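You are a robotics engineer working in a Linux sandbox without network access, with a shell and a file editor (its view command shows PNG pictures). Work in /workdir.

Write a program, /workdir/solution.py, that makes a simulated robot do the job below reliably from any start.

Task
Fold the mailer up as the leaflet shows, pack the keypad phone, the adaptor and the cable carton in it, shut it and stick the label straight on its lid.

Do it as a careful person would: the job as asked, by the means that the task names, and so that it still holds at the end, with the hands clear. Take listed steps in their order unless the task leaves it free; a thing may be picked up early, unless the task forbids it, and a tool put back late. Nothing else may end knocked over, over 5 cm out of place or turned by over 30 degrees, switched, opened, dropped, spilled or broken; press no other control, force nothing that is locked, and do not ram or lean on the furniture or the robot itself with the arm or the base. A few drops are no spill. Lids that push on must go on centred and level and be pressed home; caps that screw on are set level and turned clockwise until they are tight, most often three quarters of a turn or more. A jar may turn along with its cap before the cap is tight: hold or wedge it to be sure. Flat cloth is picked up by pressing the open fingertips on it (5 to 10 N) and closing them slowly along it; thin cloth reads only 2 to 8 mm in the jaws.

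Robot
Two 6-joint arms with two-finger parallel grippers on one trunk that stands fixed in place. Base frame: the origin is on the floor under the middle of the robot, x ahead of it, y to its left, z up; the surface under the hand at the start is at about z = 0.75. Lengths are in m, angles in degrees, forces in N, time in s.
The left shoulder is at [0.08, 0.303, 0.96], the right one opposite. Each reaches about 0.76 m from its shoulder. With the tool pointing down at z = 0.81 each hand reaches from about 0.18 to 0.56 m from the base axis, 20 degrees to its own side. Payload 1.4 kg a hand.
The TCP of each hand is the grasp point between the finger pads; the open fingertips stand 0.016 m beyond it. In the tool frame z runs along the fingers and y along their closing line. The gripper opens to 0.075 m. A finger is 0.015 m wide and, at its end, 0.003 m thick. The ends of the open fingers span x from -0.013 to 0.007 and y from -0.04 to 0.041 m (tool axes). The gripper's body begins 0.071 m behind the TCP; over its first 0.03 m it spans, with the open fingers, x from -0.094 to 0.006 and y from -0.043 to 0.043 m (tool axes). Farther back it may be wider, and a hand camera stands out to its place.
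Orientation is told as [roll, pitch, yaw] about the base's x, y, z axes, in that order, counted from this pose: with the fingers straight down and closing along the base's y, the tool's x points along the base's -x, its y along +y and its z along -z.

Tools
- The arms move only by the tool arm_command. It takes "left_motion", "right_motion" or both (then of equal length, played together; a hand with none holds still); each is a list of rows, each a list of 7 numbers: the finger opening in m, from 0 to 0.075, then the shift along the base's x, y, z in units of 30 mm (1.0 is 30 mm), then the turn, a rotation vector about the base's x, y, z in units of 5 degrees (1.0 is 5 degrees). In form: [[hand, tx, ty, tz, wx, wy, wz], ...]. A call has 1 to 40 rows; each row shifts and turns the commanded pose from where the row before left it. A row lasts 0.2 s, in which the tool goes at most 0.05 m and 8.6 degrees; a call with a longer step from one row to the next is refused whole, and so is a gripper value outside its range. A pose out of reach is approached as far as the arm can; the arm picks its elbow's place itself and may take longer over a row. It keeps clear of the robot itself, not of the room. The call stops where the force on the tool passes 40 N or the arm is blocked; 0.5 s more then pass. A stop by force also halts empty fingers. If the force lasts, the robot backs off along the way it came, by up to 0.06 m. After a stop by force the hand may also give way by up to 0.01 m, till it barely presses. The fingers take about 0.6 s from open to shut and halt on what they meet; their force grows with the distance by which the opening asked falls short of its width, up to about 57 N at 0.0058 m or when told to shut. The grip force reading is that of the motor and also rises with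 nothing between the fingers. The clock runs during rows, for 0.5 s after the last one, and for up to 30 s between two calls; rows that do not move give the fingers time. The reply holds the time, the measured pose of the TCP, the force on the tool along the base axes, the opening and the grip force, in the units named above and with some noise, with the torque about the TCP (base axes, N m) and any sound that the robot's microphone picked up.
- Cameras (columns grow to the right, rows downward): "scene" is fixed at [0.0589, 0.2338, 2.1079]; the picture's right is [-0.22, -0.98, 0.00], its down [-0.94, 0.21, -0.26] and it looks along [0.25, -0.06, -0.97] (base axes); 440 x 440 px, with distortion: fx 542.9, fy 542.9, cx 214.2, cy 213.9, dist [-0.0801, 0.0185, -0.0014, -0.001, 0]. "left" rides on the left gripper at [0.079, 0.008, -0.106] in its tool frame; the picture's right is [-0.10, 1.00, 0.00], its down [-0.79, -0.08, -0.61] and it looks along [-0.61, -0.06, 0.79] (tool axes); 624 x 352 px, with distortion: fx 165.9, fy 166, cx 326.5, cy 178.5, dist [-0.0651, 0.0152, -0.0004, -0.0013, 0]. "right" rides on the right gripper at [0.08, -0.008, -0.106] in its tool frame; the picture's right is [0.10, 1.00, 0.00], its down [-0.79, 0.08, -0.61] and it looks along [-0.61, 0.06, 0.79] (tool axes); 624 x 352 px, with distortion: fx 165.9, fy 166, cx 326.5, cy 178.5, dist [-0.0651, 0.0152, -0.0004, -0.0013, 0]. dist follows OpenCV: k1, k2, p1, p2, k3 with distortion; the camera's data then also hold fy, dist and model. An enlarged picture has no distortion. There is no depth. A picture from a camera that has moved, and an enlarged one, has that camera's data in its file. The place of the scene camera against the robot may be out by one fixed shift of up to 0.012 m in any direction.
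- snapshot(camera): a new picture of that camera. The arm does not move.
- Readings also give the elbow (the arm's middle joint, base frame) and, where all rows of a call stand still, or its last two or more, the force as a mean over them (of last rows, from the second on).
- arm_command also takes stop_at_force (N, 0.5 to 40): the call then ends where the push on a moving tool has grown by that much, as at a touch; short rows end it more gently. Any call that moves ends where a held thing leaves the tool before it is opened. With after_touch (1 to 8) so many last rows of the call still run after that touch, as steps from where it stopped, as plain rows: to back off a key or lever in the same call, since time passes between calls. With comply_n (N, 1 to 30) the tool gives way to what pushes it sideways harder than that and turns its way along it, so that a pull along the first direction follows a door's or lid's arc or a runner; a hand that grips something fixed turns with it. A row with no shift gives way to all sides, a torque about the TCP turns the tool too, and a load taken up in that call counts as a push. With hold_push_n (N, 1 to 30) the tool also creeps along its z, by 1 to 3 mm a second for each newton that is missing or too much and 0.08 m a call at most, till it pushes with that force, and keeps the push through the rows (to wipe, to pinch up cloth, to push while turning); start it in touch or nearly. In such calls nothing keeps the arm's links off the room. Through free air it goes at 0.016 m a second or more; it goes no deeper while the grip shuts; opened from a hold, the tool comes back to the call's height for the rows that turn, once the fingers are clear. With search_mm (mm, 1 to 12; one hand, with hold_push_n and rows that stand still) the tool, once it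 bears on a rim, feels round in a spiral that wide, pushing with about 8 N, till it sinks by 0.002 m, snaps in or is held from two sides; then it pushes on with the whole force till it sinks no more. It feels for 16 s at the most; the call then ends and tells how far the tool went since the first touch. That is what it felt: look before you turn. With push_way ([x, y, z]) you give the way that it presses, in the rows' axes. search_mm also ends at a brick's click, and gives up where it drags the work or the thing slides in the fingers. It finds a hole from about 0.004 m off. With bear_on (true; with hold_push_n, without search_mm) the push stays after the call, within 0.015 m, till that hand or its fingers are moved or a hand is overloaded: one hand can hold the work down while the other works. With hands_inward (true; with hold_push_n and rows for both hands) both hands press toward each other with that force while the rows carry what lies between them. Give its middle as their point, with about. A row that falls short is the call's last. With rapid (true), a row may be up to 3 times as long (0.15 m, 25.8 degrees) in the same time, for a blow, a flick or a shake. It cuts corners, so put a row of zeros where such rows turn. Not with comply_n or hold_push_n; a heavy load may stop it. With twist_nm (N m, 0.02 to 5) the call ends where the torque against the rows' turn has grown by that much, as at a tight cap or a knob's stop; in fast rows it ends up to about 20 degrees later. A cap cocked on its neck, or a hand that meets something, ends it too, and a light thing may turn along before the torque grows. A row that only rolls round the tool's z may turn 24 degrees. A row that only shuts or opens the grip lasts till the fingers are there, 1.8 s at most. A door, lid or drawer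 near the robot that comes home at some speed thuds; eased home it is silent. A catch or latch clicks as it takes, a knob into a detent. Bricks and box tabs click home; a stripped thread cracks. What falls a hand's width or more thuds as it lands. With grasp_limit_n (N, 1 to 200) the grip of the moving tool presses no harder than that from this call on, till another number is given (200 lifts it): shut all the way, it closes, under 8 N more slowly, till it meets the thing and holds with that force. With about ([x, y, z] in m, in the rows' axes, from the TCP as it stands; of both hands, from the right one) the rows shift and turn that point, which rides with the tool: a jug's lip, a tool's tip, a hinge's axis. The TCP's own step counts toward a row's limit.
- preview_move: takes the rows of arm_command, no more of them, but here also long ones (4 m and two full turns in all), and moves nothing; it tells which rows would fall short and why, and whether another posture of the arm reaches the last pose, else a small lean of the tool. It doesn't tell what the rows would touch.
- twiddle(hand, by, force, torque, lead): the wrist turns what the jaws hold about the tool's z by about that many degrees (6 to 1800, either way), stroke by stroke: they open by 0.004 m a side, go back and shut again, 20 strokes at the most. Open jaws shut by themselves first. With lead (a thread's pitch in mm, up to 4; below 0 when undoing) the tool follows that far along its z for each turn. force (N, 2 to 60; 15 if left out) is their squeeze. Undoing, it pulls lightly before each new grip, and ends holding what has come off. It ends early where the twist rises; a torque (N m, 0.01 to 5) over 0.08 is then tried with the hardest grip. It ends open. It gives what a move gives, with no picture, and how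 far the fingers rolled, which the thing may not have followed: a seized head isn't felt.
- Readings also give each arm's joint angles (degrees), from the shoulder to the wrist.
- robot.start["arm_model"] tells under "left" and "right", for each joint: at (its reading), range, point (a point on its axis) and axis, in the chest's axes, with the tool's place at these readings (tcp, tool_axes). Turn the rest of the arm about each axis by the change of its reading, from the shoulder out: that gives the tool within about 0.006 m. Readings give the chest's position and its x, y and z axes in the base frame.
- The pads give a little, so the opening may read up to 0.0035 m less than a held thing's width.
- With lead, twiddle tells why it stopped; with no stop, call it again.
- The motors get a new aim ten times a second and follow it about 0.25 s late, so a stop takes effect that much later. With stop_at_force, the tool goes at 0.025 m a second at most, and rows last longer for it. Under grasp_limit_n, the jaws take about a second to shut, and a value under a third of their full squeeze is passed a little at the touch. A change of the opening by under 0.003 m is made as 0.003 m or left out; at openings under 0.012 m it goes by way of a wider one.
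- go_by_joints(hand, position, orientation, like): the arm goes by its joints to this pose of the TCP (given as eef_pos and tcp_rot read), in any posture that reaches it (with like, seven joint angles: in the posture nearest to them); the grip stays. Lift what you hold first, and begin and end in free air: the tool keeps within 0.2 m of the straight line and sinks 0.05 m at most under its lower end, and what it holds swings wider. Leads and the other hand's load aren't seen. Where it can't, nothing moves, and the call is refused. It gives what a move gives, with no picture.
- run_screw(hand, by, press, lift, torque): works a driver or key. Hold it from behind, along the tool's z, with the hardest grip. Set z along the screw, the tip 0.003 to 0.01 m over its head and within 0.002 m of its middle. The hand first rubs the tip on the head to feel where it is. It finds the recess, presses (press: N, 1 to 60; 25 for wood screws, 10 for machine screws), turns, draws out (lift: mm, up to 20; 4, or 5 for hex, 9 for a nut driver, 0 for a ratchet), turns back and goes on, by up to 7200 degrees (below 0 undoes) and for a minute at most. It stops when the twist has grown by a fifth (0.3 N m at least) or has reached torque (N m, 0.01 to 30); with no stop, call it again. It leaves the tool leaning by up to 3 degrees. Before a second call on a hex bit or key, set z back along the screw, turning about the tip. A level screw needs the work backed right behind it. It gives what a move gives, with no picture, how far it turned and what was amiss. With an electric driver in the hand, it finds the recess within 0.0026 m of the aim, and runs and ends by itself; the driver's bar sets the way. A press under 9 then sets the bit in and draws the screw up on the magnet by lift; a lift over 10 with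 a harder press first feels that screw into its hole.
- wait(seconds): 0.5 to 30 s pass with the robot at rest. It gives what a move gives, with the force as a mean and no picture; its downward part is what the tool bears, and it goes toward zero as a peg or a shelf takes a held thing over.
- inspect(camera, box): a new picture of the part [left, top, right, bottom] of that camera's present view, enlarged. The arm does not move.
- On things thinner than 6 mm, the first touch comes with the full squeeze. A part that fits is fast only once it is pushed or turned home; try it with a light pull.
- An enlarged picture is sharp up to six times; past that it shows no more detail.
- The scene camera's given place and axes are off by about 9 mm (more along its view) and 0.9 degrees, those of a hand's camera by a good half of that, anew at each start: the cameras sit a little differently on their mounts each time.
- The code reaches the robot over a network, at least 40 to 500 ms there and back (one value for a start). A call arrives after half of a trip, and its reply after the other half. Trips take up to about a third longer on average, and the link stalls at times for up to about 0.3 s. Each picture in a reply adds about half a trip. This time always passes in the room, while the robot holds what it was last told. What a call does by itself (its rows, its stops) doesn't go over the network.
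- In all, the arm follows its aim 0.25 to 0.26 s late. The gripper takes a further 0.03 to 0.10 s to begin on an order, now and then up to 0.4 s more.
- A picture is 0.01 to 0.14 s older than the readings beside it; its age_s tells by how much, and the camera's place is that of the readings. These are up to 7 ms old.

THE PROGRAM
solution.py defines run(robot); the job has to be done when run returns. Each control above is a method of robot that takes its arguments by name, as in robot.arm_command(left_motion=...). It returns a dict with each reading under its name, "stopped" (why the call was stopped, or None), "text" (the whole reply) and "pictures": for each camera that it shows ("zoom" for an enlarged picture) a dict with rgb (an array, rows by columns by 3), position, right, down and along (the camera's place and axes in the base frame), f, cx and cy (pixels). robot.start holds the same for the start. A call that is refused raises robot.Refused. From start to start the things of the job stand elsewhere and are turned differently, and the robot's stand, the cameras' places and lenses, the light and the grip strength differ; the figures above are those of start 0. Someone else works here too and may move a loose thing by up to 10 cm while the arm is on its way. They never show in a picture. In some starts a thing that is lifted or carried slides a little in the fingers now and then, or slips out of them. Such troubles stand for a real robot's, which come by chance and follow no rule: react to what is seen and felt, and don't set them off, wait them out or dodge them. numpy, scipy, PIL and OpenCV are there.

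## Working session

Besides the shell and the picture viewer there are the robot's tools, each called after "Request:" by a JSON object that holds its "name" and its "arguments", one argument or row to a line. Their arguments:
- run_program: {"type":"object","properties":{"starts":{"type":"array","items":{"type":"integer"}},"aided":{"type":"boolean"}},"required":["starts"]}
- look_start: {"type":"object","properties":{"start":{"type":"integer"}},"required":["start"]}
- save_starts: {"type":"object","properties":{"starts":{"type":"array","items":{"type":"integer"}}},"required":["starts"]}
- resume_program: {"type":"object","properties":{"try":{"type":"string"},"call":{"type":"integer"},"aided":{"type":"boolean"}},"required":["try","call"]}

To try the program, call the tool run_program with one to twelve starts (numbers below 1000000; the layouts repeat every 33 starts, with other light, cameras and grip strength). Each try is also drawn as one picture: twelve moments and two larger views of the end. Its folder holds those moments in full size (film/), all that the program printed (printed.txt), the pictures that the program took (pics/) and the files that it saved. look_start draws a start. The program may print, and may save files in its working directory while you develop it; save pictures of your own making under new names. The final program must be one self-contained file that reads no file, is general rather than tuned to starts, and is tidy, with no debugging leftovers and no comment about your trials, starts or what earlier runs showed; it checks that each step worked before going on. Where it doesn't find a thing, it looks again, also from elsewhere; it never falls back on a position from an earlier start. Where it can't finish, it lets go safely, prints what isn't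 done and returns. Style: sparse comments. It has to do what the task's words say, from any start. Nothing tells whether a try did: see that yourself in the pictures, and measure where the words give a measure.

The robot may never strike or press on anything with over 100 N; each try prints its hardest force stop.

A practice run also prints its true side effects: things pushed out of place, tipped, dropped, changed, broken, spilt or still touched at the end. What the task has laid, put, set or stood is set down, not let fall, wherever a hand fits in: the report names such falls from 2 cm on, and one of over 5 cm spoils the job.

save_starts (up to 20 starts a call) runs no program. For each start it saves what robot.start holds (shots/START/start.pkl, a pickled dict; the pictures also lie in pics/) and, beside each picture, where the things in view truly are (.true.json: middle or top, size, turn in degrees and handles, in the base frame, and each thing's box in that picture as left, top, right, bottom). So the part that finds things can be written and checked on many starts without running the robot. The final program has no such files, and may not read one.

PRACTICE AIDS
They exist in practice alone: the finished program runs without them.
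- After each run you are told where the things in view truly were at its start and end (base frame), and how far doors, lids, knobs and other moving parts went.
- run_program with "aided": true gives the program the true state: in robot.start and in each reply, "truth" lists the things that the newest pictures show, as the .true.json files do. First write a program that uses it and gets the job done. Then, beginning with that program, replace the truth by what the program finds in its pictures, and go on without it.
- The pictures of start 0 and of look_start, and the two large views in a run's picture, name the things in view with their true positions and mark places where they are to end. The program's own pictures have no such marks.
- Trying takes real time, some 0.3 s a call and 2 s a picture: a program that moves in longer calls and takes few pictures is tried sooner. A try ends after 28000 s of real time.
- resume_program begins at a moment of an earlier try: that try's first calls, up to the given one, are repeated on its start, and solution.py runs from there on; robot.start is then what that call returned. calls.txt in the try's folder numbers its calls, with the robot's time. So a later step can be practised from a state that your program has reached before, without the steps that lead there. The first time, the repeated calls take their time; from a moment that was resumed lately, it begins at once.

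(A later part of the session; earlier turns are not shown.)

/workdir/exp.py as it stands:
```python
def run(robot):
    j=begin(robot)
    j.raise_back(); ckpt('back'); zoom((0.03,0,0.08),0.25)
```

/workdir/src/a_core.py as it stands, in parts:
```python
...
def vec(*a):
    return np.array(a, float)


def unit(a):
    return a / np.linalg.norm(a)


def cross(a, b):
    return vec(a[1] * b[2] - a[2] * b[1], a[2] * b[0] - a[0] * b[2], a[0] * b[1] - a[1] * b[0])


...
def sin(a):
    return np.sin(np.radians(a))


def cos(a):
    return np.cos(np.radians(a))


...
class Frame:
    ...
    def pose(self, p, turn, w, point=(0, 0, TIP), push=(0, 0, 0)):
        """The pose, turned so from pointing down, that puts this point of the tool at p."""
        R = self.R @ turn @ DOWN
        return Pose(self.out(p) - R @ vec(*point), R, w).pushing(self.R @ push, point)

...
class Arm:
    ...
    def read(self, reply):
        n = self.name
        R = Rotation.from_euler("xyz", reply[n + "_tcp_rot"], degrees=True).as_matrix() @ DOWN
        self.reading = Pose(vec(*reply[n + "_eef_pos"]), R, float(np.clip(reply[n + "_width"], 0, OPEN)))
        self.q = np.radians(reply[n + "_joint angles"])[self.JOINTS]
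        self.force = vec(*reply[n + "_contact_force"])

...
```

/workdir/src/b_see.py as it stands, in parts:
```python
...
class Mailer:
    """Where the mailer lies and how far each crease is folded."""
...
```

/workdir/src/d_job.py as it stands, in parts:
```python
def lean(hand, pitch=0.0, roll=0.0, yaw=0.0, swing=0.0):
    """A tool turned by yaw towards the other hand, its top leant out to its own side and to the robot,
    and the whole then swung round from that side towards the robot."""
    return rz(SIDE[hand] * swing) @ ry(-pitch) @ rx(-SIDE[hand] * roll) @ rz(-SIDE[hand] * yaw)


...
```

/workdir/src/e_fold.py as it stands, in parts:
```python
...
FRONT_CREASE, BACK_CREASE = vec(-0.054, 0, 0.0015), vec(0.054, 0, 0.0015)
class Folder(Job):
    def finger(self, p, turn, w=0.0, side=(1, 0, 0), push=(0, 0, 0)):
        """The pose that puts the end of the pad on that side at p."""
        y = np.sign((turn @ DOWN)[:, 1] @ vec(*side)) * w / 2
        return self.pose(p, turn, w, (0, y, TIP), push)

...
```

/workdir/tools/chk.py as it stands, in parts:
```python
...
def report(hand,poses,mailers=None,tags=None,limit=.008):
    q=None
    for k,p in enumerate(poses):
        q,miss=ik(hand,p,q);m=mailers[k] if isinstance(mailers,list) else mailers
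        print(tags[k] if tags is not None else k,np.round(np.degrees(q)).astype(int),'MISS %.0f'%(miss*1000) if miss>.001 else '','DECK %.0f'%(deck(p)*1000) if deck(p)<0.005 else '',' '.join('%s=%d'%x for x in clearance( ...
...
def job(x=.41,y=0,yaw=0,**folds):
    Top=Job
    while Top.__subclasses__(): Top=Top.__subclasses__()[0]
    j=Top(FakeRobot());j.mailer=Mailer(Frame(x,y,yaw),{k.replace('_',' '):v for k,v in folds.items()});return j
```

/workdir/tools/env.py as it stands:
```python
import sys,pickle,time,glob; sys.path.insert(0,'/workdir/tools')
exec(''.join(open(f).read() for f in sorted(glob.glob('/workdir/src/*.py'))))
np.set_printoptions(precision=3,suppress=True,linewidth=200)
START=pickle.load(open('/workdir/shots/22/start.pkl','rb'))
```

```bash
cd /workdir
cat > /tmp/t.py <<'E'
exec(open('/workdir/tools/chk.py').read())
def tuck(j,a,roll,swing,yaw=-90,r=.178,v=.062):
    below=np.interp(a,(20,60,90,160),(.016,.011,.008,.004))
    along, back = vec(cos(a), 0, sin(a)), vec(sin(a), 0, -cos(a))
    return j.pose(BACK_CREASE+(0,v,0)+r*along+below*back,lean('left',0,roll,yaw,swing),0)
for y0 in (0,.11):
  j=job(.41,y0)
  for roll,sw in ((52,15),(52,25),(52,35)):
    angs=[20,35,50,70]
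    report('left',[tuck(j,a,roll,sw) for a in angs],[Mailer(j.frame,{'back':a,'front':50}) for a in angs],[(y0,roll,sw,a) for a in angs])
def fork(j,a,w=.03,v=.08,r=.122,roll=70,swing=8):
    along, back = vec(cos(a), 0, sin(a)), vec(sin(a), 0, -cos(a))
    axis=lean('left',0,roll,0,swing)[:,2]
    y=unit(cross(axis,along)); turn=np.column_stack([cross(y,axis),y,axis])
    return j.finger(BACK_CREASE+(0,v,0)+r*along+.0015*back,turn,w,back)
for y0 in (0,.11):
  j=job(.41,y0)
  angs=[20,35,50,70,90,110,125]
  report('left',[fork(j,a) for a in angs],[Mailer(j.frame,{'back':a,'front':50}) for a in angs],[(y0,a) for a in angs])
E
python3 /tmp/t.py
```

```text
(0, 52, 15, 20) [  8  73  54  27  43 116] MISS 31  lid:fin=0 tuck:tip=6 tuck:fin=-1 lwing:fin=-1 lwing:body=8
(0, 52, 15, 35) [  8  62  65  27  44 116] MISS 32  lid:fin=2 tuck:tip=5 tuck:fin=-1 lwing:fin=-1
(0, 52, 15, 50) [  9  51  77  25  44 116] MISS 34  lid:fin=1 tuck:tip=3 tuck:fin=-1 lwing:fin=3
(0, 52, 15, 70) [ 10  36  94  21  44 116] MISS 39  lid:tip=6 lid:fin=1 tuck:tip=3 tuck:fin=-1 lwing:fin=7
(0, 52, 25, 20) [  9  65  73   7  49 116] MISS 79  lid:fin=0 tuck:tip=7 tuck:fin=-1 lwing:fin=-1 lwing:body=3
(0, 52, 25, 35) [  9  55  81   8  49 116] MISS 80  lid:fin=-1 tuck:tip=5 tuck:fin=-1 lwing:fin=-1
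(0, 52, 25, 50) [ 10  45  91   8  50 116] MISS 82  lid:fin=0 tuck:tip=4 tuck:fin=-1 lwing:fin=0
(0, 52, 25, 70) [ 11  31 106   6  51 116] MISS 87  lid:tip=5 lid:fin=1 tuck:tip=3 tuck:fin=-1 lwing:fin=7
(0, 52, 35, 20) [ 11  60  85  -8  57 116] MISS 120  lid:fin=-1 tuck:tip=7 tuck:fin=-1 lwing:fin=-1 lwing:body=2
(0, 52, 35, 35) [ 11  50  93  -6  57 116] MISS 121  lid:fin=-1 tuck:tip=5 tuck:fin=-1 lwing:fin=-1
(0, 52, 35, 50) [ 12  40 102  -5  58 116] MISS 124  lid:tip=8 lid:fin=-1 tuck:tip=4 tuck:fin=-1 lwing:fin=0
(0, 52, 35, 70) [ 14  27 115  -6  59 116] MISS 128  lid:tip=4 lid:fin=0 tuck:tip=2 tuck:fin=-1 lwing:fin=6
(0.11, 52, 15, 20) [ -4  76  46  45  39 108]   lid:fin=0 tuck:tip=6 tuck:fin=-1 lwing:fin=-1 lwing:body=8
(0.11, 52, 15, 35) [ -4  65  58  44  39 107]   lid:fin=2 tuck:tip=5 tuck:fin=-1 lwing:fin=-1
(0.11, 52, 15, 50) [ -4  53  71  42  39 107]   lid:fin=1 tuck:tip=3 tuck:fin=-1 lwing:fin=3
(0.11, 52, 15, 70) [ -5  39  89  40  39 106]   lid:tip=6 lid:fin=1 tuck:tip=3 tuck:fin=-1 lwing:fin=7
(0.11, 52, 25, 20) [ -3  65  71  19  43 116] MISS 27  lid:fin=0 tuck:tip=7 tuck:fin=-1 lwing:fin=-1 lwing:body=3
(0.11, 52, 25, 35) [ -3  55  79  21  43 116] MISS 26  lid:fin=-1 tuck:tip=5 tuck:fin=-1 lwing:fin=-1
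(0.11, 52, 25, 50) [ -3  45  89  22  43 116] MISS 25  lid:fin=0 tuck:tip=4 tuck:fin=-1 lwing:fin=0
(0.11, 52, 25, 70) [ -4  31 104  21  43 116] MISS 23  lid:tip=5 lid:fin=1 tuck:tip=3 tuck:fin=-1 lwing:fin=7
(0.11, 52, 35, 20) [ -2  58  86   0  49 116] MISS 76  lid:fin=-1 tuck:tip=7 tuck:fin=-1 lwing:fin=-1 lwing:body=2
(0.11, 52, 35, 35) [ -2  49  93   3  49 116] MISS 75  lid:fin=-1 tuck:tip=5 tuck:fin=-1 lwing:fin=-1
(0.11, 52, 35, 50) [ -2  39 102   5  49 116] MISS 75  lid:tip=8 lid:fin=-1 tuck:tip=4 tuck:fin=-1 lwing:fin=0
(0.11, 52, 35, 70) [ -2  25 115   5  49 116] MISS 74  lid:tip=4 lid:fin=0 tuck:tip=2 tuck:fin=-1 lwing:fin=6
(0, 20) [ 6 69 60 17 24 15]   lid:tip=-1 lid:fin=3 lwing:tip=1 lwing:fin=-1
(0, 35) [ 7 59 72 14 25  2]   lid:tip=-1 lid:fin=2 lwing:tip=0 lwing:fin=-1
(0, 50) [  7  49  84  10  25 -11]   lid:tip=-1 lid:fin=1 lwing:tip=-1 lwing:fin=-1
(0, 70) [  9  37 101   4  26 -28]   lid:tip=-1 lid:fin=-1 lwing:tip=-1 lwing:fin=-1
(0, 90) [ 10  26 119  -5  27 -46]   lid:tip=0 lid:fin=0 lwing:tip=-1 lwing:fin=-1
(0, 110) [ 12  19 135 -17  28 -64]   lid:tip=0 lid:fin=0 lwing:tip=0 lwing:fin=0
(0, 125) [ 13  19 145 -29  29 -79]   lid:tip=0 lid:fin=0 lwing:tip=1 lwing:fin=1
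(0.11, 20) [ -6  80  35  59  20 -15]   lid:tip=-1 lid:fin=3 lwing:tip=1 lwing:fin=-1
(0.11, 35) [ -6  67  54  53  20 -29]   lid:tip=-1 lid:fin=2 lwing:tip=0 lwing:fin=-1
(0.11, 50) [ -6  55  69  49  20 -43]   lid:tip=-1 lid:fin=1 lwing:tip=-1 lwing:fin=-1
(0.11, 70) [ -6  42  88  44  20 -63]   lid:tip=-1 lid:fin=-1 lwing:tip=-1 lwing:fin=-1
(0.11, 90) [ -7  31 106  40  20 -86]   lid:tip=0 lid:fin=0 lwing:tip=-1 lwing:fin=-1
(0.11, 110) [  -8   23  122   35   20 -111]   lid:tip=0 lid:fin=0 lwing:tip=0 lwing:fin=0
(0.11, 125) [  -9   22  131   31   20 -116] MISS 55  lid:tip=0 lid:fin=0 lwing:tip=1 lwing:fin=1
```

```bash
cd /workdir; ls; wc -l src/*.py dev.py exp.py tools/*.py
```

```text
__pycache__
build.sh
dev.py
exp.py
lib.py
pics
runs
shots
solution.py
src
start0
tools
view
  296 src/a_core.py
  226 src/b_see.py
  124 src/c_eyes.py
   79 src/d_job.py
  102 src/e_fold.py
  111 dev.py
    3 exp.py
   71 tools/calib.py
   35 tools/calib2.py
   60 tools/chk.py
    4 tools/env.py
   23 tools/geo.py
   11 tools/layouts.py
   17 tools/mont.py
   11 tools/montage.py
   13 tools/t_blank.py
   31 tools/t_body.py
   14 tools/t_body2.py
    8 tools/t_fric.py
   16 tools/t_stiff.py
   14 tools/tips.py
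 1269 total
```

```bash
cd /workdir; cat src/a_core.py
```

```text
"""Folds a roll-end mailer, packs three things in it, shuts it and labels it.

Lengths are in metres and angles in degrees. The mailer's frame has its origin on the bench under
the middle of the floor panel, u towards the lid, v to the left and z up.
"""
import copy

import cv2
import numpy as np
from scipy.ndimage import map_coordinates
from scipy.optimize import least_squares
from scipy.spatial.transform import Rotation

BENCH = 0.75
HANDS = ("left", "right")
SIDE = {"left": 1, "right": -1}
OTHER = {"left": "right", "right": "left"}
DOWN = np.diag([-1.0, 1.0, -1.0])
OPEN = 0.075
TIP = 0.016


class Trouble(Exception):
    """A step could not be finished."""


def vec(*a):
    return np.array(a, float)


def unit(a):
    return a / np.linalg.norm(a)


def cross(a, b):
    return vec(a[1] * b[2] - a[2] * b[1], a[2] * b[0] - a[0] * b[2], a[0] * b[1] - a[1] * b[0])


def expm(w):
    return cv2.Rodrigues(np.asarray(w, float))[0]


def logm(R):
    return Rotation.from_matrix(R).as_rotvec()


def rx(a):
    return expm((np.radians(a), 0, 0))


def ry(a):
    return expm((0, np.radians(a), 0))


def rz(a):
    return expm((0, 0, np.radians(a)))


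def sin(a):
    return np.sin(np.radians(a))


def cos(a):
    return np.cos(np.radians(a))


def wrap(a, period=360):
    return (a + period / 2) % period - period / 2


class Pose:
    """A place and orientation of the TCP, the finger opening, and the force and moment that the hand exerts."""

    def __init__(self, p, R, w, load=(0,) * 6):
        self.p, self.R, self.w, self.load = p, R, w, vec(*load)

    def point(self, x=0.0, y=0.0, z=TIP):
        return self.p + self.R @ vec(x, y, z)

    def shifted(self, d):
        return Pose(self.p + d, self.R, self.w, self.load)

    def opened(self, w):
        return Pose(self.p, self.R, w, self.load)

    def pushing(self, force, point=(0, 0, TIP)):
        return Pose(self.p, self.R, self.w, self.load + np.r_[force, cross(self.R @ vec(*point), force)])

    def towards(self, other, s):
        turn = expm(s * logm(other.R @ self.R.T))
        return Pose(self.p + s * (other.p - self.p), turn @ self.R, self.w + s * (other.w - self.w),
                    self.load + s * (other.load - self.load))


class Frame:
    """A place and heading on the bench."""

    def __init__(self, x, y, yaw):
        self.o, self.yaw, self.R = vec(x, y, BENCH), yaw, rz(yaw)

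    def out(self, p):
        return np.asarray(p, float) @ self.R.T + self.o

    def into(self, p):
        return (np.asarray(p, float) - self.o) @ self.R

    def pose(self, p, turn, w, point=(0, 0, TIP), push=(0, 0, 0)):
        """The pose, turned so from pointing down, that puts this point of the tool at p."""
        R = self.R @ turn @ DOWN
        return Pose(self.out(p) - R @ vec(*point), R, w).pushing(self.R @ push, point)

    def swung(self, pose, pivot, turn):
        pivot, turn = self.out(pivot), self.R @ turn @ self.R.T
        return Pose(pivot + turn @ (pose.p - pivot), turn @ pose.R, pose.w, pose.load)


class Arm:
    """Kinematics of one arm, and a linear model of how far it truly lies from its readings."""

    JOINTS = [0, 1, 3, 4, 5, 6]
    # joint zeros, sag, shift and tilt of the mount, link lengths, then the camera's shift and turn
    MEAN = vec(*[0] * 6, 0.0005, 0.002, 0.007, 0.008, *[0] * 13)
    SPREAD = vec(*[0.012] * 3, *[0.04] * 3, 0.001, 0.002, 0.005, 0.01, *[0.004] * 3, 0.004, 0.004,
                 0.002, 0.002, *[0.004] * 3, *[0.006] * 3)
    STIFFNESS = vec(68, 68, 68, 11, 11, 10)
    FRICTION = np.radians([0.17, 0.72, 0.52, 0.42, 0.33, 0.33])
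    DROOP = np.radians([0, 0, -0.28, 0.12, 0, 0])
    REVERSAL = np.radians([0.1, 0.15, 0.15, 0.3, 0.3, 0.3])

    def __init__(self, name, start):
        model = start["arm_model"][name]
        chest = vec(*start["chest position"])
        self.name = name
        self.zero = np.radians(model["at"])[self.JOINTS]
        self.limits = np.radians(model["range"])[self.JOINTS]
        self.points = np.array(model["point"])[self.JOINTS] + chest
        self.axes = np.array([unit(vec(*model["axis"][j])) for j in self.JOINTS])
        self.tcp = vec(*model["tcp"]) + chest
        self.tool = Rotation.from_matrix(np.array(model["tool_axes"]).T).as_matrix()
        self.errors = self.MEAN.copy()
        self.read(start)
        self.restart(self.reading.w)

    def restart(self, w):
        """Takes the measured pose for the commanded one, as the robot does after a stop."""
        self.command, self.aim = self.reading.opened(w), self.actual.opened(w)
        self.wanted, self.heading, self.bias = self.q, np.zeros(6), np.zeros(3)

    def read(self, reply):
        n = self.name
        R = Rotation.from_euler("xyz", reply[n + "_tcp_rot"], degrees=True).as_matrix() @ DOWN
        self.reading = Pose(vec(*reply[n + "_eef_pos"]), R, float(np.clip(reply[n + "_width"], 0, OPEN)))
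        self.q = np.radians(reply[n + "_joint angles"])[self.JOINTS]
        self.force = vec(*reply[n + "_contact_force"])

    def forward(self, q):
        R, t, axes, points = np.eye(3), np.zeros(3), [], []
        for axis, point, angle in zip(self.axes, self.points, q - self.zero):
            axes.append(R @ axis)
            points.append(R @ point + t)
            turn = expm(axis * angle)
            t = t + R @ (point - turn @ point)
            R = R @ turn
        p, axes, points = R @ self.tcp + t, np.array(axes), np.array(points)
        return p, R @ self.tool, np.vstack([np.cross(axes, p - points).T, axes.T]), points

    def inverse(self, pose, q):
        """Joint angles for a pose, and how far they miss it."""
        for _ in range(30):
            p, R, J, _ = self.forward(q)
            e = np.r_[pose.p - p, 0.2 * logm(pose.R @ R.T)]
            if np.linalg.norm(e) < 2e-4:
                break
            J[3:] *= 0.2
            step = J.T @ np.linalg.solve(J @ J.T + 1e-5 * np.eye(6), e)
            q = q + step / max(1.0, abs(step).max() / 0.4)
            q = np.clip(q, self.limits[:, 0] + 0.04, self.limits[:, 1] - 0.04)
            q[2] = max(q[2], 0.6)
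        return q, np.linalg.norm(e)

    def error_terms(self, q):
        """The TCP's shift and turn for one unit of each of the arm's own errors."""
        p, R, J, pts = self.forward(q)
        masses = [(pts[1:3].mean(0), 1.2, 1), (pts[2:4].mean(0), 1.0, 2), (pts[3], 0.8, 3),
                  (p + R @ vec(-0.04, 0, -0.1), 0.7, 5)]
        load = [sum(cross(c - pts[j], (0, 0, -9.8 * m)) @ J[3:, j] for c, m, last in masses if last >= j)
                for j in range(1, 5)]
        shifts = [np.r_[d, 0, 0, 0] for d in np.eye(3)]
        tilts = [np.r_[cross(a, p - pts[0]), a] for a in np.eye(3)[:2]]
        links = [np.r_[unit(pts[j + 1] - pts[j]), 0, 0, 0] for j in (1, 2)]
        return np.column_stack([J, J[:, 1:5] * load, *shifts, *tilts, *links])

    def corrected(self, pose, q, sign=1):
        e = sign * self.error_terms(q) @ self.errors[:-6]
        return Pose(pose.p + e[:3], expm(e[3:]) @ pose.R, pose.w)

    @property
    def actual(self):
        return self.corrected(self.reading, self.q)

    def reaches(self, *poses):
        q = self.q
        for pose in poses:
            q, miss = self.inverse(pose, q)
            if miss > 0.002:
                return False
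        return True

    @property
    def lag(self):
        return self.aim.point() - self.actual.point()

    def lean_in(self, most):
        """Adds the push that makes up for the lag, up to so many newtons in the soft directions."""
        _, R, J, _ = self.forward(self.q)
        J = J[:3] + np.cross(J[3:].T, TIP * R[:, 2]).T
        give, ways = np.linalg.eigh(J / self.STIFFNESS @ J.T)
        most = np.maximum(most, 0.004 / give)
        self.bias = ways @ np.clip(self.bias @ ways + 0.75 * (self.lag @ ways) / give, -most, most)

    def rows(self, way):
        """Command rows that lead the soft joints by their friction and by the push that is wanted."""
        q, rows = self.q, []
        for k, pose in enumerate(way):
            q, _ = self.inverse(pose, q)
            q, _ = self.inverse(self.corrected(pose, q, -1), q)
            wanted = q + self.forward(q)[2].T @ pose.pushing(self.bias).load / self.STIFFNESS
            self.heading = np.clip(self.heading + (wanted - self.wanted) / self.REVERSAL, -1, 1)
            self.wanted = wanted
            p, R = self.forward(wanted + self.FRICTION * self.heading + self.DROOP)[:2]
            while True:
                shift, turn = p - self.command.p, logm(R @ self.command.R.T)
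                s = 1 / max(1.0, np.linalg.norm(shift) / 0.049, np.linalg.norm(turn) / np.radians(8.5))
                w = float(np.clip(pose.w, 0, OPEN))
                rows.append([w, *(s * shift / 0.03).tolist(), *(s * np.degrees(turn) / 5).tolist()])
                self.command = Pose(self.command.p + s * shift, expm(s * turn) @ self.command.R, w)
                if s == 1 or k < len(way) - 1:
                    break
        self.aim = way[-1]
        return rows


class Rig:
    """Moves the two arms along paths that are given in true coordinates."""

    def __init__(self, robot):
        self.robot = robot
        self.arm = {h: Arm(h, robot.start) for h in HANDS}
        self.reply = robot.start

    def call(self, **arguments):
        self.reply = self.robot.arm_command(**arguments)
        for arm in self.arm.values():
            arm.read(self.reply)
        return self.reply["stopped"]

    def move(self, step=0.02, turn=6.0, rest=0, options=None, **paths):
        """Goes through the poses given for each hand; says whether it got to the end."""
        paths = {h: list(p) if isinstance(p, (list, tuple)) else [p] for h, p in paths.items()}
        ways = {h: [self.arm[h].aim] for h in paths}
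        for k in range(max(map(len, paths.values()))):
            legs = {h: (ways[h][-1], p[min(k, len(p) - 1)]) for h, p in paths.items()}
            n = int(np.ceil(max(max(np.linalg.norm(b.p - a.p) / step, abs(b.w - a.w) / max(step, 0.006),
                                    np.degrees(np.linalg.norm(logm(b.R @ a.R.T))) / turn,
                                    np.linalg.norm(b.load - a.load) / 6, 1)
                                for a, b in legs.values())))
            for h, (a, b) in legs.items():
                ways[h] += [a.towards(b, (i + 1) / n) for i in range(n)]
        rows = {h: self.arm[h].rows(way[1:] + way[-1:] * rest) for h, way in ways.items()}
        length = max(map(len, rows.values()))
        rows = {h: r + [[r[-1][0], 0, 0, 0, 0, 0, 0]] * (length - len(r)) for h, r in rows.items()}
        for i in range(0, length, 40):
            stopped = self.call(**{h + "_motion": r[i:i + 40] for h, r in rows.items()}, **options or {})
            short = [h for h in paths if f"{h} hand out of reach" in self.reply["text"]]
            for h in HANDS if stopped else paths if short and i + 40 < length else short:
                self.arm[h].restart(rows[h][i:i + 40][-1][0] if h in rows else self.arm[h].aim.w)
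            if stopped or short:
                return False
        return True

    def follow(self, hand, poses, step=0.01, most=4.0, within=0.002):
        """Goes through the poses, making up for light loads as they show; says whether it got there."""
        arm = self.arm[hand]
        for k, pose in enumerate(poses + poses[-1:] * 3):
            if not self.move(step, **{hand: pose}):
                return False
            if k >= len(poses) - 1 and np.linalg.norm(arm.lag) < within:
                return True
            arm.lean_in(most)
        return np.linalg.norm(arm.lag) < 3 * within

    def relax(self, hand):
        self.arm[hand].bias = np.zeros(3)

    def nudge(self, hand, shift, step=0.01):
        return self.move(step, **{hand: self.arm[hand].aim.shifted(vec(*shift))})
```

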